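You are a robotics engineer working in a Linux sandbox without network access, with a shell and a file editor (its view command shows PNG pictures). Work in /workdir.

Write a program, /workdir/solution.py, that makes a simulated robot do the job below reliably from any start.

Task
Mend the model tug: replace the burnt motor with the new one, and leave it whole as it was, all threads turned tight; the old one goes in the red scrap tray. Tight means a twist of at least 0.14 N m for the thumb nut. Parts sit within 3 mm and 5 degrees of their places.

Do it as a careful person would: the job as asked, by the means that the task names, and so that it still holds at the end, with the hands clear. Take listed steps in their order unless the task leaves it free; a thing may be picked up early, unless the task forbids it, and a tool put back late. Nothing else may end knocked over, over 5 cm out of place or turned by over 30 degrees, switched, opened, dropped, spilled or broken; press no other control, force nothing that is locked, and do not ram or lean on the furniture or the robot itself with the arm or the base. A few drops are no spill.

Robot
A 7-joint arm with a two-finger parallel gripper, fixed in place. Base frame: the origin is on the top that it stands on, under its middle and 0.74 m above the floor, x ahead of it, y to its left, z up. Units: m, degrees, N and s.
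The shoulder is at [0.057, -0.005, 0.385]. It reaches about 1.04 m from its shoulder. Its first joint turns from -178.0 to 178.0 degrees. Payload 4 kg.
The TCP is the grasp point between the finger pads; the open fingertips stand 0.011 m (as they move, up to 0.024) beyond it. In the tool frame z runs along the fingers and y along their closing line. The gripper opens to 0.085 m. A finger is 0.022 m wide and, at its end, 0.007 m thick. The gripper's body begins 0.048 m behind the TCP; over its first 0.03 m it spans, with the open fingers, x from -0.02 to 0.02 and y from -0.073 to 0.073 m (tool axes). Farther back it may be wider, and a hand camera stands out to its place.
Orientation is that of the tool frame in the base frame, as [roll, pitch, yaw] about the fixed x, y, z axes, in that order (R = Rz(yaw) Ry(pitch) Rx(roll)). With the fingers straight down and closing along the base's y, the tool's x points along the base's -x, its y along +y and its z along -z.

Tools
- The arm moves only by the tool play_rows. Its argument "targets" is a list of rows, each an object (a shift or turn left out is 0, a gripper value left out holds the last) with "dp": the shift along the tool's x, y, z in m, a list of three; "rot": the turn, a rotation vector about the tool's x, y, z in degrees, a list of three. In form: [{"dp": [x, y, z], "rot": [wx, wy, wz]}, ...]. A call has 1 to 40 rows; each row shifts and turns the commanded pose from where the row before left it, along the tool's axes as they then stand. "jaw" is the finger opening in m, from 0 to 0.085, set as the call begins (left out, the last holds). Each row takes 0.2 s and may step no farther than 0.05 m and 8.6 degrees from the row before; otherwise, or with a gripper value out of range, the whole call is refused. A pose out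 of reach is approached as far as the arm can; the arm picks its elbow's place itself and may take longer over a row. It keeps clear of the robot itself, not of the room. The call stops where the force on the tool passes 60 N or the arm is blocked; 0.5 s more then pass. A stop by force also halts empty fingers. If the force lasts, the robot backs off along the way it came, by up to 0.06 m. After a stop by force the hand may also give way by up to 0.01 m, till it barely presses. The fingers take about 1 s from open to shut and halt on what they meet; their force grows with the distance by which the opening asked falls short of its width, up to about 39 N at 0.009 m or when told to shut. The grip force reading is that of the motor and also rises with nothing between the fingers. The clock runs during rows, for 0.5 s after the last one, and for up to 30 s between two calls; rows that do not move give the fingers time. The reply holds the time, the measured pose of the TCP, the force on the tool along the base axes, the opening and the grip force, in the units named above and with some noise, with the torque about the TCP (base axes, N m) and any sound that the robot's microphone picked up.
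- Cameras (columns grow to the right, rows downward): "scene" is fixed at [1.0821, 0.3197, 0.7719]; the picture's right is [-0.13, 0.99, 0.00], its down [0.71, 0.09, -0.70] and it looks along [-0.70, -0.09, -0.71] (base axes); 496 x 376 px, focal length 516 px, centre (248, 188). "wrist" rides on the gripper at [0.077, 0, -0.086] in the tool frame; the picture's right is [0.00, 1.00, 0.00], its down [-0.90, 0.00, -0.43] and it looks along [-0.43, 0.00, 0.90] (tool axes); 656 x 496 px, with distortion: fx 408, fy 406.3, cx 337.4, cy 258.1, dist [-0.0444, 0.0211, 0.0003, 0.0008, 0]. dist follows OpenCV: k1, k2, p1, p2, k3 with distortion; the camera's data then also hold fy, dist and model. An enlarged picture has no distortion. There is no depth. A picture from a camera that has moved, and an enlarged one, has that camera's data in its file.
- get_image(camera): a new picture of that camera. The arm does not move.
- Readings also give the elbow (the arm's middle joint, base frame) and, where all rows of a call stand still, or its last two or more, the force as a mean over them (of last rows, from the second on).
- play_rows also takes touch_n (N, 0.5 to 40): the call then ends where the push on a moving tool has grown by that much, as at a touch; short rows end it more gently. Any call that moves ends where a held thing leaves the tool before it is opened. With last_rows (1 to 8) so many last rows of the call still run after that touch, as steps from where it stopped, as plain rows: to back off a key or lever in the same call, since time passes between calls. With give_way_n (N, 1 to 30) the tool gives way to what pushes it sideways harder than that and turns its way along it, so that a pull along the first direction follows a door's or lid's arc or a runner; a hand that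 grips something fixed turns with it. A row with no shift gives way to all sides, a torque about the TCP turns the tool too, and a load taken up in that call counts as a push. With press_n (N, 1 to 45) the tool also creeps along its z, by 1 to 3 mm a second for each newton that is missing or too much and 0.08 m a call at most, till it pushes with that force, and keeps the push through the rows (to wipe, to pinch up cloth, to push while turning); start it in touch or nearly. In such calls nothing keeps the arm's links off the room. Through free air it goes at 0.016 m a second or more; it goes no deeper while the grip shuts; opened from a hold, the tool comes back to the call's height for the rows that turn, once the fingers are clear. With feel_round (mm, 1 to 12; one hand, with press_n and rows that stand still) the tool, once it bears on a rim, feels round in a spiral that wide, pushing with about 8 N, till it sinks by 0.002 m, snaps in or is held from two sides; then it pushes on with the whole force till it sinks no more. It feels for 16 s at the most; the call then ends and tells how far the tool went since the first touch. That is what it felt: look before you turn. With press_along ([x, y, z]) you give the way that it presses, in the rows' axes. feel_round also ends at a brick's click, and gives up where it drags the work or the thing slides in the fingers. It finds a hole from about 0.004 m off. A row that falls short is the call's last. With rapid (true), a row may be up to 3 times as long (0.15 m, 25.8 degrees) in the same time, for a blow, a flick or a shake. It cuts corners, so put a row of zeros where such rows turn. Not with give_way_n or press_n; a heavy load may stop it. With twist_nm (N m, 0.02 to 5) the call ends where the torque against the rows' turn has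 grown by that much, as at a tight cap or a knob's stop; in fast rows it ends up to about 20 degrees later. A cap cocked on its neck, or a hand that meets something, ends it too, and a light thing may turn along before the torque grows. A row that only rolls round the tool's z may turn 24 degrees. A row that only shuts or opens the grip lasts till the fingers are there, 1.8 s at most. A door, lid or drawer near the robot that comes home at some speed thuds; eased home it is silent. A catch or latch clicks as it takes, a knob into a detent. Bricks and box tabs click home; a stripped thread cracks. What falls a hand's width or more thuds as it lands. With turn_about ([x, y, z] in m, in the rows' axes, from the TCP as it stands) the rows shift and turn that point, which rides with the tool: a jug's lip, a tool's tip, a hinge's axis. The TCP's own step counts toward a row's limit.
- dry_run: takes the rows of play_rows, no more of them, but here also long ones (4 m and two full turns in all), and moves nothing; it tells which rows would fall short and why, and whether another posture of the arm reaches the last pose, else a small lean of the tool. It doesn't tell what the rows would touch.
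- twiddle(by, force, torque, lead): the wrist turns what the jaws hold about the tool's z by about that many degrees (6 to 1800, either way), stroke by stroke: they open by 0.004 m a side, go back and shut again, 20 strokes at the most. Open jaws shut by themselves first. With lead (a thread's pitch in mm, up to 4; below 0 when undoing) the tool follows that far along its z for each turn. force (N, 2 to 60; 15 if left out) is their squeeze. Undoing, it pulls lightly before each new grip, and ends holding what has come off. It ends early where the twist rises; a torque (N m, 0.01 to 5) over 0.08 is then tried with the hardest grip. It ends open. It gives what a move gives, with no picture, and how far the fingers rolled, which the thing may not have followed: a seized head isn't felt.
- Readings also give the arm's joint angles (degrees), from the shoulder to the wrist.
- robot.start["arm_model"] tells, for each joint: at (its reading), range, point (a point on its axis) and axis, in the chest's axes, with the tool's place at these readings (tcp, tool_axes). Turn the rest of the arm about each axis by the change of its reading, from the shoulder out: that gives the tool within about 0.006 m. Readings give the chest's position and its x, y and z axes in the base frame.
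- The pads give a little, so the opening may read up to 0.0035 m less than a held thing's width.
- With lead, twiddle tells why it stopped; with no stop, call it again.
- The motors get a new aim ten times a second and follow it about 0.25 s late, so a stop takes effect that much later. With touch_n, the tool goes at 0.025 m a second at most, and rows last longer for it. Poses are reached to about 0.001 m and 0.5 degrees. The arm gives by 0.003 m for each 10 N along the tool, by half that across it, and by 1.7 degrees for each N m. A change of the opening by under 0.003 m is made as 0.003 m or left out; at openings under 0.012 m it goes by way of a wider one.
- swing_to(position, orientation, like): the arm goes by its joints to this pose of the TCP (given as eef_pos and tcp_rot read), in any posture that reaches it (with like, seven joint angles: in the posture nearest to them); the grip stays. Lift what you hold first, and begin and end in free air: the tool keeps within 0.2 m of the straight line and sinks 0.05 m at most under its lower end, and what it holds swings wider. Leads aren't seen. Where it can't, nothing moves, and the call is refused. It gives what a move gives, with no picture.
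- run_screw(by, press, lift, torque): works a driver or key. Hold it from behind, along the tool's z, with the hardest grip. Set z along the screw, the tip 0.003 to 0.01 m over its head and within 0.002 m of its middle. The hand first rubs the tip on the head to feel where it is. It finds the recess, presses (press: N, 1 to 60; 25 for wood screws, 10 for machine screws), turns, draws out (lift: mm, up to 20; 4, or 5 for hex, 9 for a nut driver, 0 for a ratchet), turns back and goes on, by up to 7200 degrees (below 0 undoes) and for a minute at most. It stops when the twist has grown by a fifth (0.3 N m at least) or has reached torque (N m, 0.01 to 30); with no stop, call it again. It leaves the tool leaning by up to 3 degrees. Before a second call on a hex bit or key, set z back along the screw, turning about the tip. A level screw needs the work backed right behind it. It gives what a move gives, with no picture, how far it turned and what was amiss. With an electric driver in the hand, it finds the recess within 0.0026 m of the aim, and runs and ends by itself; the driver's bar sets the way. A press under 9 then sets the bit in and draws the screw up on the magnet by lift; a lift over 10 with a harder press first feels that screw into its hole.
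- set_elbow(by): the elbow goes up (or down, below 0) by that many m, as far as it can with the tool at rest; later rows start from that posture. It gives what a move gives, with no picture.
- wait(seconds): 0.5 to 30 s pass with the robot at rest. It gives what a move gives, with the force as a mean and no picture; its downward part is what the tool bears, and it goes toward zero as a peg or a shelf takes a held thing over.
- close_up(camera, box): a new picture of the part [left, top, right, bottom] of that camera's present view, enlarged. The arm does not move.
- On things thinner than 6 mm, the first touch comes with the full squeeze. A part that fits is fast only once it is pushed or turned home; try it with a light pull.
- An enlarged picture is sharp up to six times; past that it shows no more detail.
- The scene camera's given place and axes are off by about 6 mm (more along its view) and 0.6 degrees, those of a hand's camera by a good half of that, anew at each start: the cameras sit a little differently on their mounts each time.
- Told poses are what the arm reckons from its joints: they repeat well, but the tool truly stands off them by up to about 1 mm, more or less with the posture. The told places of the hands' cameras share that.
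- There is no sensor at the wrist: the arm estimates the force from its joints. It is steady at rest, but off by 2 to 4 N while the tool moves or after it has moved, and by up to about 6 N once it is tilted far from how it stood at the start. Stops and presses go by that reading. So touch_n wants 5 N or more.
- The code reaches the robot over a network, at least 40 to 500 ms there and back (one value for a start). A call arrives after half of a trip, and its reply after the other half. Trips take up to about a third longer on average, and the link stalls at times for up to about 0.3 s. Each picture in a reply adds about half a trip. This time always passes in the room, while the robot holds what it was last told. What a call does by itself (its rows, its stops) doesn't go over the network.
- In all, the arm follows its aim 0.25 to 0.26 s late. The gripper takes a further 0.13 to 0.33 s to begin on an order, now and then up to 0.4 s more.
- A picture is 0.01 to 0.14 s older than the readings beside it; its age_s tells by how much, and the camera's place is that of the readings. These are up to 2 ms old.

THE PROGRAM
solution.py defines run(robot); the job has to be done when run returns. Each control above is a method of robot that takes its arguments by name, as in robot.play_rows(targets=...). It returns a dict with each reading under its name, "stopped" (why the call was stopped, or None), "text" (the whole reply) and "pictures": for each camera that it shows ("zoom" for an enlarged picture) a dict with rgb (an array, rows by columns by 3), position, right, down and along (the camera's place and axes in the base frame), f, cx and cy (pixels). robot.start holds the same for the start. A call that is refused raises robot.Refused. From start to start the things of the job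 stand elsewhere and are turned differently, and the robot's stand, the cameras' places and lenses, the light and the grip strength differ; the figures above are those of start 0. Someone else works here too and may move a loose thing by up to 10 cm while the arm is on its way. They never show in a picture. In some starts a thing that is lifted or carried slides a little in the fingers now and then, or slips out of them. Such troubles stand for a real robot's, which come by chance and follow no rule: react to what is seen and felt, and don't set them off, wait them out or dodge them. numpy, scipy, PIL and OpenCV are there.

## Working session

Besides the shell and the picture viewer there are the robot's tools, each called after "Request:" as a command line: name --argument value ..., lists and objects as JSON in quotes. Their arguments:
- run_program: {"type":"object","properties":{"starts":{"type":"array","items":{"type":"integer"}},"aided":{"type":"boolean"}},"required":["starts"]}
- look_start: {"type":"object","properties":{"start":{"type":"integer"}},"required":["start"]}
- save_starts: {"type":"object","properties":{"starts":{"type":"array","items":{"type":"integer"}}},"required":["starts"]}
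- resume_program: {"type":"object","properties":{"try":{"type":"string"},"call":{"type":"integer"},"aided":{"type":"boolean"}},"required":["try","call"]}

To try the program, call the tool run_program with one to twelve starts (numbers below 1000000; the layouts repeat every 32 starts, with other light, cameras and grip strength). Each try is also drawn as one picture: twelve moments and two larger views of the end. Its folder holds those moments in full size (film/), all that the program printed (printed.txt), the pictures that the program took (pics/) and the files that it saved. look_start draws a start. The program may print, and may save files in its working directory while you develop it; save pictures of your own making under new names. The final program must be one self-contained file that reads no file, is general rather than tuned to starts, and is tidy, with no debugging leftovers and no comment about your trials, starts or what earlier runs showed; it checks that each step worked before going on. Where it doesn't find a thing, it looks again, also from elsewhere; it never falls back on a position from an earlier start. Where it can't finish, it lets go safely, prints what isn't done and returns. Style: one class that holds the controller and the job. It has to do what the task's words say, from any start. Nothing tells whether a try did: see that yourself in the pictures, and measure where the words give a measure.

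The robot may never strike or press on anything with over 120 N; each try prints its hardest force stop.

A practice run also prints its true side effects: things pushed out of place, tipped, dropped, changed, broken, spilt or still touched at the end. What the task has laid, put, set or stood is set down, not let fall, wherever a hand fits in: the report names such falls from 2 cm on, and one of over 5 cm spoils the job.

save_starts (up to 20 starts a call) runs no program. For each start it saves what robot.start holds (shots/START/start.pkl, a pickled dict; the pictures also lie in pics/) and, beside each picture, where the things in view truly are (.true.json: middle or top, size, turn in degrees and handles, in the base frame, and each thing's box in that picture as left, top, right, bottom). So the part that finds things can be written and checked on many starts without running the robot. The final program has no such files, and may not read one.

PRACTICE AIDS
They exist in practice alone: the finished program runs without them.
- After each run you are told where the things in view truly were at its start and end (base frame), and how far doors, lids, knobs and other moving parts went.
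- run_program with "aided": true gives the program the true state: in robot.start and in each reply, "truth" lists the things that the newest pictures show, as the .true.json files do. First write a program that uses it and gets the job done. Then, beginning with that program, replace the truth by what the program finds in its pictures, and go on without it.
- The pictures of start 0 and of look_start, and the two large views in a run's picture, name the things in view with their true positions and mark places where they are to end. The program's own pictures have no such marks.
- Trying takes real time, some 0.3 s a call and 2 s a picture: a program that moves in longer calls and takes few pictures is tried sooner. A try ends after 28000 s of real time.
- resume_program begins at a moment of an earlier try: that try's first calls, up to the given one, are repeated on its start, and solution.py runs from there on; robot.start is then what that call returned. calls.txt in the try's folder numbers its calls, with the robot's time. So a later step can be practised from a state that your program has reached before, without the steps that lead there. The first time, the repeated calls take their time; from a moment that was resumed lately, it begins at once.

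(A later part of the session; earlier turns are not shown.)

```bash
cd /workdir && cat src/a_geometry.py src/b_models.py
```

```text
"""Replaces the burnt motor of the model tug and closes the tug again.

Every thing is modelled as a few convex prisms.  The same models serve to find
and measure things in the pictures and to plan grips that touch nothing else.
Poses are 4 x 4 matrices in metres; the shapes are written down in millimetres.
"""
from contextlib import suppress
from functools import cache
from itertools import islice, product
from types import SimpleNamespace

import cv2
import numpy as np
from numpy.linalg import inv as inverse
from scipy.optimize import least_squares
from scipy.spatial.transform import Rotation

MM = 0.001
UP = np.array([0.0, 0.0, 1.0])

# For each tint: log(red / green) and log(blue / green) against the mat's, their tolerance, the range of
# log brightness against the mat's, and the way in RGB in which it stands out from what is around it.
TINTS = {
    "mat": (0.0, 0.0, 0.10, -1.2, 0.8, (0, 0, 0)),
    "white": (0.29, 0.07, 0.11, -0.75, 3.0, (1, 1, 2)),
    "steel": (0.29, 0.07, 0.14, -5.0, 3.0, (0, 0, 0)),
    "dark": (0.35, 0.06, 0.16, -5.0, -0.35, (-1, -1, -1)),
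    "wood": (0.47, -0.13, 0.13, -1.2, 0.8, (0, 0, 0)),
    "brown": (0.62, -0.03, 0.16, -1.8, 0.4, (0, 0, 0)),
    "brass": (0.46, -0.54, 0.19, -1.3, 3.0, (1, 0, -1)),
    "polished": (0.40, -0.54, 0.35, -2.5, 3.0, (0, 0, 0)),
    "blue": (-0.10, 0.45, 0.17, -1.5, 1.0, (-1, 0, 1)),
    "red": (0.90, 0.09, 0.22, -1.8, 0.6, (1, -1, 0)),
}


# ---------------------------------------------------------------- poses

def pose(x=0.0, y=0.0, z=0.0, roll=0.0, pitch=0.0, yaw=0.0):
    result = np.eye(4)
    result[:3, :3] = Rotation.from_euler("xyz", [roll, pitch, yaw], degrees=True).as_matrix()
    result[:3, 3] = x, y, z
    return result


def nudge(step):
    """Pose from a shift (m) and a rotation vector (rad)."""
    result = np.eye(4)
    result[:3, :3] = cv2.Rodrigues(np.array(step[3:], float))[0]
    result[:3, 3] = step[:3]
    return result


def carry(at, points):
    return points @ at[:3, :3].T + at[:3, 3]


def shifted(at, shift):
    result = at.copy()
    result[:3, 3] += shift
    return result


def raised(at, height):
    return shifted(at, UP * height)


def at_height(at, height):
    return raised(at, height - at[2, 3])


def spun(at, turn):
    """The pose turned on the spot, about the fixed axes."""
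    return shifted(turn @ shifted(at, -at[:3, 3]), at[:3, 3])


def turned(at, angle):
    return spun(at, pose(yaw=angle))


def leant(old, new):
    """The least turn that takes one direction to another."""
    return nudge(np.r_[0, 0, 0, unit(np.cross(old, new)) * np.arccos(np.clip(old @ new, -1, 1))])


def lean(at):
    """Angle of a pose's z axis from straight up."""
    return np.degrees(np.arccos(np.clip(at[2, 2], -1, 1)))


def bearing(points):
    return np.degrees(np.arctan2(points[..., 1], points[..., 0]))


def distance(a, b):
    return np.linalg.norm(a[:3, 3] - b[:3, 3])


def turn_between(a, b):
    return np.degrees(Rotation.from_matrix(a[:3, :3].T @ b[:3, :3]).magnitude())


def wrap(angle):
    return (angle + 180.0) % 360.0 - 180.0


def unit(vectors):
    return vectors / (np.linalg.norm(vectors, axis=-1, keepdims=True) + 1e-12)


def ranked(guesses):
    """Some (likeness, pose) pairs, the best first."""
    return sorted(guesses, key=lambda guess: -guess[0])


def best(guesses):
    return (ranked(guesses) or [(0.0, None)])[0]


# ---------------------------------------------------------------- solids

def prism(outline, low, high, tint=None, sides=None, at=np.eye(4), seen=True):
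    """Convex outline (counter-clockwise, mm) drawn out along z.

    tint is the colour of the two ends and sides that of the wall ("" where it
    mirrors its surroundings).  Unless seen, its edges are not looked for.
    """
    outline = np.array(outline, float) * MM
    count = len(outline)
    rings = [carry(at, np.c_[outline, np.full(count, z * MM)]) for z in (low, high)]
    up = at[:3, 2]
    walls = unit(np.cross(np.roll(rings[0], -1, 0) - rings[0], up))
    faces = [(np.array([rings[0][i - 1], rings[0][i], rings[1][i], rings[1][i - 1]]), walls[i - 1],
              tint if sides is None else sides) for i in range(count)]
    bottom, top = (rings[0], -up, tint), (rings[1], up, tint)
    edges = []
    for i in range(count):
        edges += [(rings[0][i - 1], rings[0][i], faces[i], bottom), (rings[1][i - 1], rings[1][i], faces[i], top),
                  (rings[0][i - 1], rings[1][i - 1], faces[i], faces[i - 1])]
    return SimpleNamespace(edges=edges, faces=faces + [bottom, top], seen=seen, corners=np.vstack(rings))


def box(x0, x1, y0, y1, z0, z1, *args, **options):
    (x0, x1), (y0, y1) = sorted((x0, x1)), sorted((y0, y1))
    return prism([(x0, y0), (x1, y0), (x1, y1), (x0, y1)], z0, z1, *args, **options)


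def circle(radius, x=0.0, y=0.0, corners=24):
    angles = np.arange(corners) * 2 * np.pi / corners
    return np.c_[x + radius * np.cos(angles), y + radius * np.sin(angles)]


def rod(a, b, radius, tint):
    a, b = np.array(a, float), np.array(b, float)
    at = pose(*a * MM, 0, 90, np.degrees(np.arctan2(b[1] - a[1], b[0] - a[0])))
    solid = prism(circle(radius, corners=14), 0, np.linalg.norm(b - a), tint, at=at)
    solid.edges = solid.edges[2::3]
    return solid


def spread(corners, normal, spacing):
    """Points that cover a convex face evenly."""
    middle = corners.mean(0)
    u = unit(corners[1] - corners[0])
    axes = np.array([u, np.cross(normal, u)])
    flat = (corners - middle) @ axes.T
    lines = []
    for low, high in zip(flat.min(0), flat.max(0)):
        count = max(1, round((high - low) / spacing))
        lines.append(low + (np.arange(count) + 0.5) * (high - low) / count)
    grid = np.array(list(product(*lines)))
    inside = [cv2.pointPolygonTest(flat.astype(np.float32), tuple(p), False) >= 0 for p in grid]
    return middle + grid[inside] @ axes


def shape(solids, spacing):
    """Gathers solids into planes, points along their edges and points on their skin."""
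    planes, first, rim, skin, outer = [], [], [], [], []
    for solid in solids:
        first.append(len(planes))
        planes += [np.r_[normal, -normal @ corners[0]] for corners, normal, _ in solid.faces]
        outer.append(solid.corners)
        for a, b, left, right in solid.edges:
            length = np.linalg.norm(b - a)
            count = max(1, round(length / (spacing * MM)))
            points = a + np.outer((np.arange(count) + 0.5) / count, b - a)
            outer.append(points)
            if solid.seen:
                weight = min(1.0, length / (spacing * MM))
                keys = [TINTS[face[2]][5] if face[2] else (0, 0, 0) for face in (left, right)]
                rim += [np.r_[p, unit(b - a), left[1], right[1], weight, keys[0], keys[1]] for p in points]
        for corners, normal, tint in solid.faces:
            if tint:
                skin += [(p, normal, tint) for p in spread(corners, normal, 2 * spacing * MM)]
    rim = np.array(rim).reshape(-1, 19)
    outer = np.vstack(outer)
    return SimpleNamespace(
        planes=np.array(planes), first=np.array(first), outer=outer,
        low=outer.min(0), high=outer.max(0), corners=[solid.corners for solid in solids],
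        rim=rim[:, :3], along=rim[:, 3:6], left=rim[:, 6:9], right=rim[:, 9:12], weight=rim[:, 12],
        left_key=rim[:, 13:16], right_key=rim[:, 16:19],
        sharp=(rim[:, 6:9] * rim[:, 9:12]).sum(1) < 0.85,
        skin=np.array([s[0] for s in skin]).reshape(-1, 3),
        outward=np.array([s[1] for s in skin]).reshape(-1, 3),
        tints=np.array([list(TINTS).index(s[2]) for s in skin], int))


def clearance(points, form, at):
    """Rough distance of each point from a shape; below zero inside it."""
    heights = carry(inverse(at), points) @ form.planes[:, :3].T + form.planes[:, 3]
    return np.maximum.reduceat(heights, form.first, 1).min(1)


def hidden(points, eye, form, at, swell):
    """Tells for each point whether a shape, swollen by so much, hides it from the eye."""
    back = inverse(at)
    near = carry(back, points) @ form.planes[:, :3].T + form.planes[:, 3] - swell
    far = form.planes[:, :3] @ carry(back, eye) + form.planes[:, 3] - swell
    cross = near / np.where(near == far, 1e-12, near - far)
    enter = np.where(near > 0, np.where(far < 0, cross, 2.0), 0.0)
    leave = np.where((near <= 0) & (far > 0), cross, 1.0)
    return (np.maximum.reduceat(enter, form.first, 1)
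            < np.minimum.reduceat(leave, form.first, 1)).any(1)


def gap(form, at, other, other_at, limit):
    """Rough distance between two shapes, where it is less than limit."""
    for a, a_at, b, b_at in ((form, at, other, other_at), (other, other_at, form, at)):
        points = carry(inverse(b_at) @ a_at, a.outer)
        near = points[((points > b.low - limit) & (points < b.high + limit)).all(1)]
        if len(near):
            limit = min(limit, clearance(near, b, np.eye(4)).min())
            if limit <= 0:
                break
    return limit


def resting(form, at, level):
    """The pose moved up or down till the shape's lowest point is at a level."""
    return raised(at, level - carry(at, form.outer)[:, 2].min())


# ---------------------------------------------------------------- the things

MAT_TOP, DECK_TOP, TRAY_FLOOR = 0.010, 0.072, 0.014
STUDS = {"fore nut": (40, 13), "aft nut": (-40, -13)}
SIGNS = list(product((1, -1), repeat=2))
ALONG_X = pose(roll=90, yaw=90)


def hull_solids():
    """The hull on its stand; the origin is on the table under the motor, x points to the bow."""
    port = [(-145, 12), (-135, 32), (-110, 46), (-60, 53), (30, 53), (80, 43), (120, 24), (145, 3)]
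    deck = [(x, -y) for x, y in port] + port[::-1]
    plain = {"seen": False}
    return ([prism(deck, 45, 71.9, "wood", "", **plain), prism(np.multiply(deck, 0.8), 20, 45, **plain),
             box(-88, 88, -42, 42, 10, 22, **plain), box(-59.4, 59.4, -25, 25, 72, 75, "white", ""),
             box(20.4, 23.4, -8, 8, 75, 87.5, **plain), box(-34, -21, -7, 7, 75, 79, **plain)]
            + [rod((*a, 72.1), (*b, 72.1), 1.9, "dark") for a, b in zip(deck, deck[1:] + deck[:1])]
            + [box(52 * s, 60 * s, 18 * t, 25.5 * t, 75, 82, **plain) for s, t in SIGNS]
            + [box(13 * s, 19 * s, 12.5 * t, 16.4 * t, 75, 86.5, **plain) for s, t in SIGNS]
            + [prism(circle(3, x, y, 8), 75, 114, **plain) for x, y in STUDS.values()]
            + [prism(circle(3, x, y, 8), 72, 85, **plain) for x, y in ((113, 0), (-112, 16), (-112, -16))])


def deckhouse_solids(at=np.eye(4)):
    return [box(-63.4, 63.4, -28.9, 28.9, -25.5, 25, "white", at=at),
            prism(circle(9, -30, 0, 16), 25, 34.5, at=at), box(20, 48, -14, 14, 25, 32, at=at, seen=False)]


def wheelhouse_solids(at=np.eye(4)):
    return [box(-22.8, 22.8, -21.8, 21.8, 14.5, 17.2, "white", "", at=at),
            box(-19.5, 19.5, -19.5, 19.5, -17.5, 14.5, "brown", at=at),
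            prism(circle(2.5, 8, 0, 8), 17.2, 22.5, at=at, seen=False)]


def funnel_solids(at=np.eye(4)):
    return [prism(circle(13.4), -20, 12.2, "", "brass", at=at), prism(circle(13.7), 12.2, 20, "", "dark", at=at),
            prism(circle(11.3), 0, 20.1, at=at)]


def motor_solids(cap, can, flats):
    section = np.delete(np.clip(circle(11.85), (-12, -9.8), (12, 9.8)), [5, 6, 7, 17, 18, 19], 0)
    return [prism(section, -20, 12.1, can, at=ALONG_X), prism(section, 12.1, 20, cap, at=ALONG_X),
            prism(circle(4.1, corners=14), -31, -24, "brass", at=ALONG_X),
            box(-19.9, 12, -6.1, 6.1, -9.9, 9.9, flats, "", seen=flats != can)]


def tray_solids():
    corner = circle(8, 50.3, 35.5, 12)[:4]
    rim = list(np.r_[corner, corner[::-1] * (-1, 1), -corner, corner[::-1] * (1, -1)])
    return ([box(-55, 55, -40, 40, 10, 14, "red", seen=False)]
            + [box(55 * s, 58.5 * s, -38, 38, 14, 30, "red", seen=False) for s in (1, -1)]
            + [box(-53, 53, 40 * s, 43.5 * s, 14, 30, "red", seen=False) for s in (1, -1)]
            + [rod((*a, 29.6), (*b, 29.6), 2, "red") for a, b in zip(rim, rim[1:] + rim[:1])])


def tip_reach(opening):
    """How far the fingertips stand beyond the TCP; they swing forward as they shut."""
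    return np.sqrt(0.0575 ** 2 - (opening / 2 - 0.0057) ** 2) - 0.033


@cache
def hand_shapes(opening_mm):
    """The fingers alone and the whole hand with its camera, in the tool frame."""
    w, tip = opening_mm / 2, tip_reach(opening_mm * MM) / MM
    swing = np.arcsin(37 / 57.5) - np.arcsin((w - 5.5) / 57.5) - 0.12
    y, z = 30.6 + 31.7 * np.cos(swing), 31.7 * np.sin(swing) - 83.5
    fingers = []
    for at in (ALONG_X, pose(yaw=180) @ ALONG_X):
        fingers += [box(w, w + 7.3, tip - 38, tip, -11, 11, at=at),
                    prism([(w + 2, tip - 45), (w + 17, tip - 45), (w + 16, tip - 26), (w + 13, tip - 18),
                           (w + 2, tip - 18)], -8, 8, at=at),
                    prism([(w, tip - 58), (w + 31, tip - 58), (w + 31, tip - 47), (w + 15, tip - 38),
                           (w, tip - 38)], -14, 14, at=at),
                    prism([(6, -95), (30, -95), (w + 16, tip - 48), (w, tip - 50)], -20, 20, at=at),
                    prism([(30, -95), (y + 4, z - 9), (y + 8, z), (w + 33, tip - 49), (w + 20, tip - 46)],
                          -14, 14, at=at)]
    body = [box(-20, 20, -30, 30, -70, -48), box(-38, 38, -43, 43, -160, -70), box(60, 102, -22, 22, -122, -78),
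            box(-55, 86, -45, 45, -165, -120), box(-56, -30, -30, 30, -127, -88),
            prism(circle(48, corners=8), -360, -165)]
    return shape(fingers, 8), shape(fingers + body, 8)


def part(solids, spacing, cues, twins=(np.eye(4),), rests=((0, 0),), pinches=()):
    """A thing with the tints to seek it by, the turns that leave it alike and the ways it can lie.

    A pinch is the closing line (axis of the thing), the width there, the point between
    the pads, how far the fingertips may reach past that point (all mm) and its cost.
    """
    return SimpleNamespace(form=shape(solids, spacing), cues=cues.split(), pinches=pinches, twins=twins,
                           rests=[pose(0, 0, 0, *rest) for rest in rests])


def motor(cap, can, flats):
    return part(motor_solids(cap, can, flats), 2, cap + " brass", [pose(), pose(roll=180)],
                [(0, 0), (90, 0), (0, 90)],
                [(1, 24, (0, 0, 0), (5, 2), 0), (0, 51, (-5.5, 0, 0), (5, 1), 20), (2, 20, (0, 0, 0), (5, 2), 30),
                 (1, 24, (13, 0, 0), (4,), 35), (1, 24, (-13, 0, 0), (4,), 35)])


ROUND = [pose(yaw=yaw) for yaw in range(0, 360, 15)]
EITHER_END = [pose(), pose(yaw=180)]
ANY_FACE = [(0, 0), (180, 0), (90, 0), (-90, 0), (0, 90), (0, -90)]
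NUT = part([prism(circle(11), -2.7, 7, "polished"), prism(circle(6.75, corners=20), -7, -2.6, "polished"),
            prism(circle(3.85, corners=16), -7.1, 7.1)], 2, "brass", ROUND, [(0, 0), (0, 180), (0, 90), (0, 48)],
           [(1, 21, (0, 0, 2), (6, 3, 0), 0), (2, 14, (0, 0, 0), (5,), 60)])
PARTS = {
    "hull": part(hull_solids(), 5, "wood"),
    "tray": part(tray_solids(), 4, "red", EITHER_END),
    "deckhouse": part(deckhouse_solids(), 4, "white", rests=ANY_FACE, pinches=[
        (1, 58, (0, 0, 13), (9,), 0), (1, 58, (42, 0, 0), (9,), 30), (1, 58, (-42, 0, 0), (9,), 30),
        (2, 51, (0, 15, 0), (9,), 30), (2, 51, (0, -15, 0), (9,), 30),
        (2, 51, (-52, 0, 0), (6,), 40), (2, 51, (56, 0, 0), (6,), 40)]),
    "wheelhouse": part(wheelhouse_solids(), 3, "brown", rests=ANY_FACE, pinches=[
        (1, 44, (0, 0, 10), (8,), 0), (0, 46, (0, 0, 10), (8,), 0), (2, 40, (0, 0, 2.5), (8,), 30)]),
    "funnel": part(funnel_solids(), 3, "brass", ROUND, [(0, 0), (0, 180), (0, 90)], [
        (1, 27, (0, 0, 4), (8, 4), 0), (1, 27, (0, 0, -6), (8, 4), 10)]),
    "clamp": part([box(-50, 50, -22, 22, -3.95, 3.95, "blue"),
                   *[prism(circle(3.6, x, y, 16), -4.05, 4.05) for x, y in STUDS.values()]], 3, "blue",
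                  EITHER_END, [(0, 0), (180, 0), (90, 0), (0, 90)], [
        (1, 44, (0, 0, 0), (2.5,), 0), (1, 44, (25, 0, 0), (2.5,), 25), (1, 44, (-25, 0, 0), (2.5,), 25),
        (2, 8, (0, 0, 0), (5,), 30)]),
    "fore nut": NUT,
    "aft nut": NUT,
    "burnt motor": motor("dark", "dark", "dark"),
    "new motor": motor("white", "", "steel"),
}

# Where each part belongs, on what.
SEATS = {
    "deckhouse": ("hull", pose(z=0.0975)),
    "wheelhouse": ("deckhouse", pose(x=0.034, z=0.043)),
    "funnel": ("deckhouse", pose(x=-0.030, z=0.0455)),
    "clamp": ("hull", pose(z=0.099)),
    "burnt motor": ("hull", pose(z=0.085)),
    "new motor": ("hull", pose(z=0.085)),
    **{nut: ("hull", pose(x * MM, y * MM, 0.110)) for nut, (x, y) in STUDS.items()},
}


def whole_tug(spacing, *more):
    house = SEATS["deckhouse"][1]
    return shape(hull_solids() + deckhouse_solids(house) + wheelhouse_solids(house @ SEATS["wheelhouse"][1])
                 + funnel_solids(house @ SEATS["funnel"][1]) + list(more), spacing)
```

```bash
cd /workdir && cat src/c_vision.py src/d_things.py
```

```text
# ---------------------------------------------------------------- pictures

def mat_colour(rgb):
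    """Log colour of the green mat, by which all tints are judged."""
    logs = np.log(np.maximum(rgb[::4, ::4].reshape(-1, 3), 0) + 6)
    green = logs[(logs[:, 1] - logs[:, 0] > 0.18) & (logs[:, 1] > logs[:, 2]) & (logs[:, 1] > 3.8)]
    return np.median(green, 0) if len(green) > 0.03 * len(logs) else np.array([4.37, 4.67, 4.52])


def tint_likeness(view, colours):
    """How like each tint some colours are, from 0 to 1."""
    red, green, blue = np.moveaxis(np.log(colours + 6) - view.mat.astype(np.float32), -1, 0)
    return np.array([np.exp(-((red - green - r) ** 2 + (blue - green - b) ** 2) / (2 * wide ** 2))
                     * np.clip(0.5 + np.minimum(green - low, high - green) / 0.4, 0, 1)
                     for r, b, wide, low, high, _ in TINTS.values()])


def develop(picture, tool):
    """Turns a picture into a view: free of distortion, with the pose of its camera."""
    focal = np.array([picture["f"], picture.get("fy", picture["f"])])
    centre = np.array([picture["cx"], picture["cy"]]) - 0.5
    rgb = picture["rgb"].astype(np.float32)
    if "dist" in picture:
        matrix = np.array([[focal[0], 0, centre[0]], [0, focal[1], centre[1]], [0, 0, 1]])
        maps = cv2.initUndistortRectifyMap(matrix, np.array(picture["dist"], float), None, matrix,
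                                           rgb.shape[1::-1], cv2.CV_32FC1)
        rgb = cv2.remap(rgb, *maps, cv2.INTER_CUBIC, borderMode=cv2.BORDER_REPLICATE)
    told = np.eye(4)
    told[:3, :3] = Rotation.from_matrix(
        np.array([picture["right"], picture["down"], picture["along"]]).T).as_matrix()
    told[:3, 3] = picture["position"]
    return SimpleNamespace(rgb=cv2.GaussianBlur(np.clip(rgb, 0, 255), (0, 0), 0.7), focal=focal,
                           centre=centre, told=told, at=told, tool=tool, screens=[], mat=mat_colour(rgb), maps=None)


def project(view, points):
    local = carry(inverse(view.at), points)
    return local[..., :2] / np.maximum(local[..., 2:], 1e-3) * view.focal + view.centre


def in_frame(view, pixels, border):
    size = np.array(view.rgb.shape[1::-1])
    return ((pixels >= border) & (pixels < size - border)).all(-1)


def unblocked(view, points, shapes, border=4):
    """Tells which points are in the picture with none of some placed, swollen shapes in front of them."""
    free = in_frame(view, project(view, points), border)
    for placed in shapes + view.screens:
        if free.any():
            free[free] = ~hidden(points[free], view.at[:3, 3], *placed)
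    return free


def facing_edges(view, form, at):
    """Indices of the rim points of a shape that lie on an outline or a crease."""
    rays = unit(carry(inverse(at), view.at[:3, 3]) - form.rim)
    left, right = (rays * form.left).sum(1), (rays * form.right).sum(1)
    creased = form.sharp & (np.minimum(left, right) > 0.15)
    return np.flatnonzero(((left * right < 0) | creased) & (abs((rays * form.along).sum(1)) < 0.95))


def seen_edges(view, form, at, others):
    index = facing_edges(view, form, at)
    return index[unblocked(view, carry(at, form.rim[index]), [(form, at, -0.05 * MM)] + others)]


def expected_edges(view, form, at, index):
    """Pixels of some rim points, the normals there and the change of colour along these."""
    points = carry(at, form.rim[index])
    pixels = project(view, points)
    normals = unit(project(view, points + MM * form.along[index] @ at[:3, :3].T) - pixels)[:, ::-1] * [1, -1]
    rays = carry(inverse(at), view.at[:3, 3]) - form.rim[index]
    left, right = form.left[index], form.right[index]
    sees_left, sees_right = ((rays * face).sum(1, keepdims=True) > 0 for face in (left, right))
    both = sees_left & sees_right
    inward = np.where(both, left - right, -left - right) @ at[:3, :3].T
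    key = form.left_key[index] * sees_left + form.right_key[index] * sees_right * np.where(both, -1, 1)
    side = ((project(view, points + MM * inward) - pixels) * normals).sum(1, keepdims=True)
    return pixels, normals, unit(key) * np.sign(side)


def match_edges(view, pixels, normals, keys, reach):
    """Looks across each expected edge for the real one: its offset in pixels and its strength."""
    steps = np.arange(-reach - 2, reach + 3)
    lines = pixels[:, None] + steps[:, None] * normals[:, None]
    sideways = normals[:, None, ::-1] * [1, -1]
    colours = sum(cv2.remap(view.rgb, (lines + k * sideways).astype(np.float32), None,
                            cv2.INTER_LINEAR, borderMode=cv2.BORDER_REPLICATE) for k in (-1.5, 0, 1.5)) / 3
    change = (colours[:, 2:] - colours[:, :-2]) / 2
    slope = np.linalg.norm(change, axis=2)
    before, here, after = slope[:, :-2], slope[:, 1:-1], slope[:, 2:]
    agrees = np.clip(1 + 4 * (unit(change[:, 1:-1]) * keys[:, None]).sum(2), 0.05, 1)
    strength = here ** 2 / (here ** 2 + 16) * agrees * (here >= np.maximum(before, after))
    worth = strength * here / (here + 6) * np.exp(-0.5 * (steps[2:-2] / reach) ** 2)
    chosen = np.arange(len(pixels)), worth.argmax(1)
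    before, here, after = before[chosen], here[chosen], after[chosen]
    fine = 0.5 * (before - after) / np.minimum(before - 2 * here + after, -1e-6)
    return steps[2:-2][chosen[1]] + np.clip(fine, -0.5, 0.5), strength[chosen]


def edge_equations(view, form, at, index, reach):
    """Misfit of a shape's edges (px), its weights, the points and the misfit's gradients there."""
    points = carry(at, form.rim[index])
    pixels, normals, keys = expected_edges(view, form, at, index)
    offset, strength = match_edges(view, pixels, normals, keys, reach)
    local = carry(inverse(view.at), points)
    across = normals * view.focal / local[:, 2:]
    gradient = np.c_[across, -(across * local[:, :2]).sum(1) / local[:, 2]] @ view.at[:3, :3].T
    weight = form.weight[index] * strength / (1 + (offset / (0.5 * reach)) ** 2) ** 2
    return offset, weight, points, gradient


def levers(points, gradient, frame):
    """How the misfits change with small shifts and turns along a frame's axes."""
    return np.c_[gradient @ frame[:3, :3], np.cross(points - frame[:3, 3], gradient) @ frame[:3, :3]]


def fit(views, form, at, others, slack, reaches, axes=np.eye(4)):
    """Moves a shape till its edges lie on those in the views.

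    slack tells how far it may be off along and about the axes (mm, degrees);
    reaches are the distances in pixels within which edges are sought, round by round.
    """
    firmness = 1 / (np.r_[np.multiply(slack[:3], MM), np.radians(slack[3:])] + 1e-7) ** 2
    moved = np.zeros(6)
    for reach in reaches:
        shown = [(view, seen_edges(view, form, at, others)) for view in views]
        for _ in range(3):
            frame = axes.copy()
            frame[:3, 3] = at[:3, 3]
            matrix, pull = np.diag(firmness), -firmness * moved
            for view, index in shown:
                if len(index):
                    offset, weight, points, gradient = edge_equations(view, form, at, index, reach)
                    lever = levers(points, gradient, frame)
                    matrix += (lever.T * weight) @ lever
                    pull += (lever.T * weight) @ offset
            step = np.linalg.solve(matrix, pull)
            moved += step
            at = frame @ nudge(step) @ inverse(frame) @ at
    return at


def seen_skin(view, form, at, others):
    rays = unit(carry(inverse(at), view.at[:3, 3]) - form.skin)
    index = np.flatnonzero((rays * form.outward).sum(1) > 0.25)
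    return index[unblocked(view, carry(at, form.skin[index]), [(form, at, -0.05 * MM)] + others)]


def likeness(view, form, at, others):
    """How well a shape at a pose explains a view (0 to 1), and what share of it is in sight."""
    edges = seen_edges(view, form, at, others)
    skin = seen_skin(view, form, at, others)
    if len(edges) < 12 or len(skin) < 3:
        return 0.0, 0.0
    offset, strength = match_edges(view, *expected_edges(view, form, at, edges), 3)
    grain = max(1.0, 0.3 * MM * view.focal[0] / distance(view.at, at))
    outline = np.average(strength * np.exp(-0.5 * (offset / grain) ** 2), weights=form.weight[edges])
    u, v = np.round(project(view, carry(at, form.skin[skin]))).astype(int).T
    tints = form.tints[skin]
    marks = tint_likeness(view, view.rgb[v, u])[tints, np.arange(len(skin))]
    kinds, counts = np.unique(tints, return_counts=True)
    colour = np.exp(np.average([np.log(marks[tints == kind].mean() + 0.02) for kind in kinds],
                               weights=np.minimum(counts, 8)))
    share = form.weight[edges].sum() / form.weight[facing_edges(view, form, at)].sum()
    return outline ** 0.65 * colour ** 0.35, share


def search_maps(view):
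    """Blurred maps of the tints and of edges in eight directions."""
    if view.maps is None:
        dx, dy = (cv2.Sobel(view.rgb, cv2.CV_32F, *order) / 8 for order in ((1, 0), (0, 1)))
        xx, xy, yy = (dx * dx).sum(2), (dx * dy).sum(2), (dy * dy).sum(2)
        angle, strength = np.arctan2(2 * xy, xx - yy), (xx + yy) / (xx + yy + 40)
        edges = [cv2.dilate(strength * np.clip(np.cos(angle - k * np.pi / 4), 0, 1) ** 2, np.ones((3, 3)))
                 for k in range(8)]
        view.maps = np.array([cv2.GaussianBlur(layer.astype(np.float32), (0, 0), 1.2)
                              for layer in [*tint_likeness(view, view.rgb), *edges]])
    return view.maps


def sweep(view, form, at, others, radius, stride=2.5):
    """Slides a shape over the level, by up to radius, to where it suits a view best: (worth, pose)."""
    edges = seen_edges(view, form, at, others)
    skin = seen_skin(view, form, at, others)
    if len(edges) < 12 or len(skin) < 3:
        return 0.0, at
    edges, skin = edges[::1 + len(edges) // 150], skin[::1 + len(skin) // 200]
    pixels, normals, _ = expected_edges(view, form, at, edges)
    directions = np.round(np.arctan2(normals[:, 1], normals[:, 0]) / (np.pi / 8)).astype(int) % 8
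    pixels = np.r_[pixels, project(view, carry(at, form.skin[skin]))]
    layers = np.r_[len(TINTS) + directions, form.tints[skin]]
    weights = np.r_[form.weight[edges] / form.weight[edges].sum(), np.full(len(skin), 0.6 / len(skin))]
    line = np.arange(-radius, radius, stride * distance(view.at, at) / view.focal[0])
    shifts = np.array([(x, y, 0) for x in line for y in line if x * x + y * y <= radius ** 2])
    slides = project(view, at[:3, 3] + shifts) - project(view, at[:3, 3])
    maps = search_maps(view)
    u, v = (np.clip(np.round(pixels[:, k] + slides[:, k, None]).astype(int), 0, maps.shape[2 - k] - 1)
            for k in (0, 1))
    worth = maps[layers, v, u] @ weights
    return worth.max(), shifted(at, shifts[worth.argmax()])


def on_level(view, pixel, height):
    ray = view.at[:3, :3] @ np.r_[(np.array(pixel) - view.centre) / view.focal, 1]
    return view.at[:3, 3] + ray * (height - view.at[2, 3]) / min(ray[2], -0.05)


def patches(view, tint, size, count, allowed=1.0):
    """The pixels at the hearts of the clearest patches of a tint, about size pixels across."""
    layer = search_maps(view)[list(TINTS).index(tint)]
    strength = (cv2.GaussianBlur(layer * allowed, (0, 0), max(1, size / 5))
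                - 0.6 * cv2.GaussianBlur(layer * allowed, (0, 0), min(size, 40)))
    found = []
    while len(found) < count and strength.max() > 0.04:
        found.append(cv2.minMaxLoc(strength)[3])
        cv2.circle(strength, found[-1], int(size) + 1, 0, -1)
    return found


def cover(view, shapes):
    """Mask of the pixels that some placed shapes take up."""
    mask = np.zeros(view.rgb.shape[:2], np.uint8)
    for form, at, _ in shapes:
        for corners in form.corners:
            pixels = np.clip(project(view, carry(at, corners)), -1e4, 1e4).astype(np.int32)
            cv2.fillConvexPoly(mask, cv2.convexHull(pixels), 1)
    return cv2.dilate(mask, np.ones((5, 5), np.uint8)) > 0


def find_tug(view, *hints):
    """The whole tug in a view from afar, where some poses hint at it or anywhere: (likeness, pose)."""
    form = whole_tug(8, box(-200, 200, -110, 110, 0, 10, "mat", seen=False))
    size = 0.03 * view.focal[0] / view.at[2, 3]
    guesses = []
    for pixel in patches(view, "wood", size, 4) + patches(view, "brass", size / 2, 2):
        x, y, _ = on_level(view, pixel, DECK_TOP)
        guesses += [sweep(view, form, pose(x, y, yaw=yaw), [], 0.12, 5) for yaw in range(0, 360, 12)]
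    found = []
    for _, at in [sweep(view, form, hint, [], 0.04) for hint in hints] + ranked(guesses)[:6]:
        at = best(sweep(view, form, turned(at, yaw), [], 0.015) for yaw in range(-8, 9, 2))[1]
        at = fit([view], form, at, [], (8, 8, 8, 0.5, 0.5, 3), (6, 5, 4, 3, 2))
        found.append((likeness(view, form, at, [])[0], pose(*at[:2, 3], yaw=bearing(at[:3, 0]))))
    return best(found)


def calibrate(views, at):
    """Finds how the hand camera sits on its mount, from views of the whole tug from several sides.

    Returns the camera's correction, the tug's pose and the misfit that is left (px).
    """
    def unpack(x):
        return nudge(x[:6] * [MM, MM, MM, 0.002, 0.002, 0.002]), at @ pose(x[6] * MM, x[7] * MM, yaw=x[8])

    def misfit(x):
        mount, placed = unpack(x)
        parts = [x[:6] * 0.5]
        for view, points, pixels, normals in sightings:
            view.at = view.told @ mount
            parts.append(((project(view, carry(placed, points)) - pixels) * normals).sum(1))
        return np.concatenate(parts)

    form, guess = whole_tug(4), np.zeros(9)
    for heights, radius in (((-7, -2.5, 2.5, 7), 0.014), ((-2, 0, 2), 0.005)):
        sightings = []
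        for view in views:
            starts = [sweep(view, form, raised(unpack(guess)[1], z * MM), [], radius)[1] for z in heights]
            fits = [fit([view], form, start, [], (5, 5, 5, 0.5, 0.5, 2), (8, 6, 4, 3, 2, 2)) for start in starts]
            seen = max(fits, key=lambda seen: likeness(view, form, seen, [])[0])
            index = seen_edges(view, form, seen, [])
            sightings.append((view, form.rim[index], *expected_edges(view, form, seen, index)[:2]))
        guess = least_squares(misfit, guess).x
    return *unpack(guess), np.sqrt(np.mean(misfit(guess) ** 2))


# ---------------------------------------------------------------- finding things

ON_LEVEL = (5, 5, 0, 0, 0, 8)
ASKEW = (5, 5, 4, 8, 8, 8)
BETWEEN_PADS = (5, 1, 5, 1, 8, 1)
WIDE = (3, 2, 1.5, 1, 0.7, 0.4)
LEVELS = (MAT_TOP, 0.0, TRAY_FLOOR, DECK_TOP, 0.075, 0.095, 0.103, 0.109)


def blockers(world, name):
    return [(PARTS[other].form, at, 0.5 * MM) for other, at in world.items() if other != name]


@cache
def ways_to_lie(name):
    thing, ways = PARTS[name], []
    for rest, yaw in product(thing.rests, range(0, 360, 15)):
        way = pose(yaw=yaw) @ rest
        if all(abs(way @ twin - other).max() > 0.05 for other in ways for twin in thing.twins):
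            ways.append(way)
    return ways


def tipped(name, at):
    """Angle by which a thing is off standing the right way up."""
    return min(lean(at @ twin) for twin in PARTS[name].twins)


def mismatch(name, at, place):
    """Distance and angle between a thing and a place, whichever twin of it suits best."""
    if PARTS[name].twins is ROUND:
        return distance(at, place), lean(inverse(place) @ at)
    return distance(at, place), min(turn_between(at @ twin, place) for twin in PARTS[name].twins)


def laid_flat(name, at):
    """The nearest pose in which a thing lies on one of its faces, and the angle to it."""
    thing = PARTS[name]
    ups = [at[:3, :3] @ twin[:3, :3] @ rest[2, :3] for rest in thing.rests for twin in thing.twins]
    up = max(ups, key=lambda axis: axis[2])
    return spun(at, leant(up, UP)), lean(leant(up, UP))


def borne(world, name, point, level, radius):
    """Tells whether there is something to stand on at this level, within a radius of a point."""
    shapes = [(form, at) for form, at, _ in blockers(world, name)]
    if level <= MAT_TOP:
        return all(clearance(np.array([[*point[:2], level + 4 * MM]]), *placed)[0] > 0 for placed in shapes)
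    below = np.c_[np.r_[[point[:2]], circle(radius, *point[:2], 8)], np.full(9, level - MM)]
    return any(clearance(below, *placed).min() < 0.3 * MM for placed in shapes)


def buried(name, at, shapes):
    """Tells whether a thing at a pose would reach into any of some placed shapes."""
    points = carry(at, PARTS[name].form.outer)
    return any(clearance(points, form, place).min() < -3 * MM for form, place, *_ in shapes)


def refit(views, name, at, world, slack, sizes=(2, 1.2, 0.7, 0.4), axes=np.eye(4)):
    """Fits a thing from a guess at its pose, seeking edges within sizes (mm): (likeness, pose)."""
    form, others = PARTS[name].form, blockers(world, name)
    scale = MM * views[0].focal[0] / distance(views[0].at, at)
    fitted = fit(views, form, at, others, slack, [max(2, round(size * scale)) for size in sizes], axes)
    if PARTS[name].twins is ROUND:
        spin = inverse(fitted) @ at
        fitted = fitted @ pose(yaw=np.degrees(np.arctan2(spin[1, 0] - spin[0, 1], spin[0, 0] + spin[1, 1])))
    marks = np.array([likeness(view, form, fitted, others) for view in views])
    return marks[:, 0] @ marks[:, 1] / max(marks[:, 1].sum(), 0.2), fitted


def in_sight(view, name, world):
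    """What share of a thing a view should show."""
    return likeness(view, PARTS[name].form, world[name], blockers(world, name))[1]


def settle(views, name, at, world):
    """Fits a thing askew, and flat on each level that may bear it; the best: (likeness, pose)."""
    form = PARTS[name].form
    score, free = refit(views, name, at, world, ASKEW, WIDE)
    propped = any(gap(form, free, other, other_at, 4 * MM) < 4 * MM for other, other_at, _ in blockers(world, name))
    found = [(score - (0.07 if propped else 0.2), free)]
    flat, angle = laid_flat(name, free)
    ray = flat[:3, 3] - views[0].at[:3, 3]
    for level in LEVELS:
        drop = resting(form, flat, level)[2, 3] - flat[2, 3]
        if angle < 15 and abs(drop) < 8 * MM and borne(world, name, flat[:3, 3], level, 0.3 * max(form.high)):
            score, placed = refit(views, name, shifted(flat, ray * drop / ray[2]), world, ON_LEVEL)
            found.append((score - 0.03 * (level == 0), placed))
    return best(found)


def shake(views, name, score, at, world):
    """Fits a thing that may lean on something from tilted guesses, as long as these do better: (likeness, pose)."""
    for _ in range(4):
        ray = unit(at[:3, 3] - views[0].at[:3, 3])
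        starts = [shifted(spun(at, leant(UP, unit(np.r_[side, 1]))), ray * depth)
                  for side, depth in product(circle(0.35, corners=6), (-0.01, 0.01))]
        fits = [refit(views, name, start, world, (8, 8, 8, 15, 15, 15), (6, 4) + WIDE) for start in starts]
        other = best(found for found in fits if not buried(name, found[1], blockers(world, name)))
        if other[0] < score + 0.08:
            break
        score, at = other[0] - 0.07, other[1]
    return score, at


def track(view, name, at, world):
    """Fits a thing that should be about where it was: (likeness, pose)."""
    thing, others = PARTS[name], blockers(world, name)
    slid = best(sweep(view, thing.form, turned(at, yaw), others, 0.015)
                for yaw in ((0,) if thing.twins is ROUND else range(-12, 13, 3)))[1]
    found = [refit([view], name, start, world, ON_LEVEL, WIDE) for start in (at, slid)]
    at = best(found)[1]
    if thing.pinches:
        score, other = settle([view], name, at, world)
        return best(found + [(score - 0.02, other)])
    # One edge of a rail is easily taken for the other.
    return best(found + [refit([view], name, shifted(at, (x, y, 0)), world, ON_LEVEL)
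                         for x, y in circle(3 * MM, corners=6)])


def track_held(view, name, at, world):
    """Fits a thing between the pads, where it may have slid: (likeness, pose)."""
    stayed = refit([view], name, at, world, (0, 0.3, 0, 0, 0, 0.3), axes=view.tool)
    starts = [shifted(at, view.tool[:3, :3] @ (x * MM, 0, z * MM))
              for x, z in ((0, 0), (2.5, 2), (5, 5), (-2.5, -2), (-5, -4), (0, 8))]
    score, slid = best(refit([view], name, start, world, BETWEEN_PADS, WIDE, view.tool) for start in starts)
    return best([stayed, (score - 0.03, slid)])


def seek(views, name, world, area):
    """Looks for a thing lying any way on any level, mostly on a placed shape: all (likeness, pose)."""
    view, thing, others = views[0], PARTS[name], blockers(world, name)
    span = np.sort(thing.form.high - thing.form.low)
    size = span[1] * view.focal[0] / view.at[2, 3]
    clear = ~cover(view, view.screens)
    likely = cover(view, [(*area, 0)]) & ~cover(view, others)
    pixels = [pixel for cue in thing.cues for allowed in (clear & likely, clear & ~likely)
              for pixel in patches(view, cue, size, 3, allowed.astype(np.float32))]
    guesses = []
    for pixel, level in product(pixels, (MAT_TOP, DECK_TOP, 0.1) if thing.pinches else (MAT_TOP,)):
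        if borne(world, name, on_level(view, pixel, level + span[0] / 2), level, span[1] / 2):
            for way in ways_to_lie(name):
                lying = resting(thing.form, way, level)
                start = shifted(lying, on_level(view, pixel, level + span[0] / 2) * (1, 1, 0))
                worth, at = sweep(view, thing.form, start, others, 0.5 * span[2] + 0.006, max(2.0, size / 20))
                guesses.append((worth - 0.02 * (tipped(name, at) > 45), at))
    found, tried = [], []
    for worth, at in ranked(guesses):
        near = [other for other in tried if distance(at, other) < 0.03]
        alike = [other for other in near if distance(at, other) < 0.008 and turn_between(at, other) < 20]
        if len(tried) < 14 and len(near) < 4 and not alike and worth > 0.4 and not buried(name, at, others):
            tried.append(at)
            at = refit([view], name, at, world, ON_LEVEL, (4, 3, 2))[1]
            score, at = settle(views, name, at, world) if thing.pinches else track(view, name, at, world)
            share = np.mean([likeness(each, thing.form, at, others)[1] for each in views])
            if not buried(name, at, others):
                found.append((score * min(1.0, share / 0.5) - 0.04 * (tipped(name, at) > 45), at))
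    return found
```

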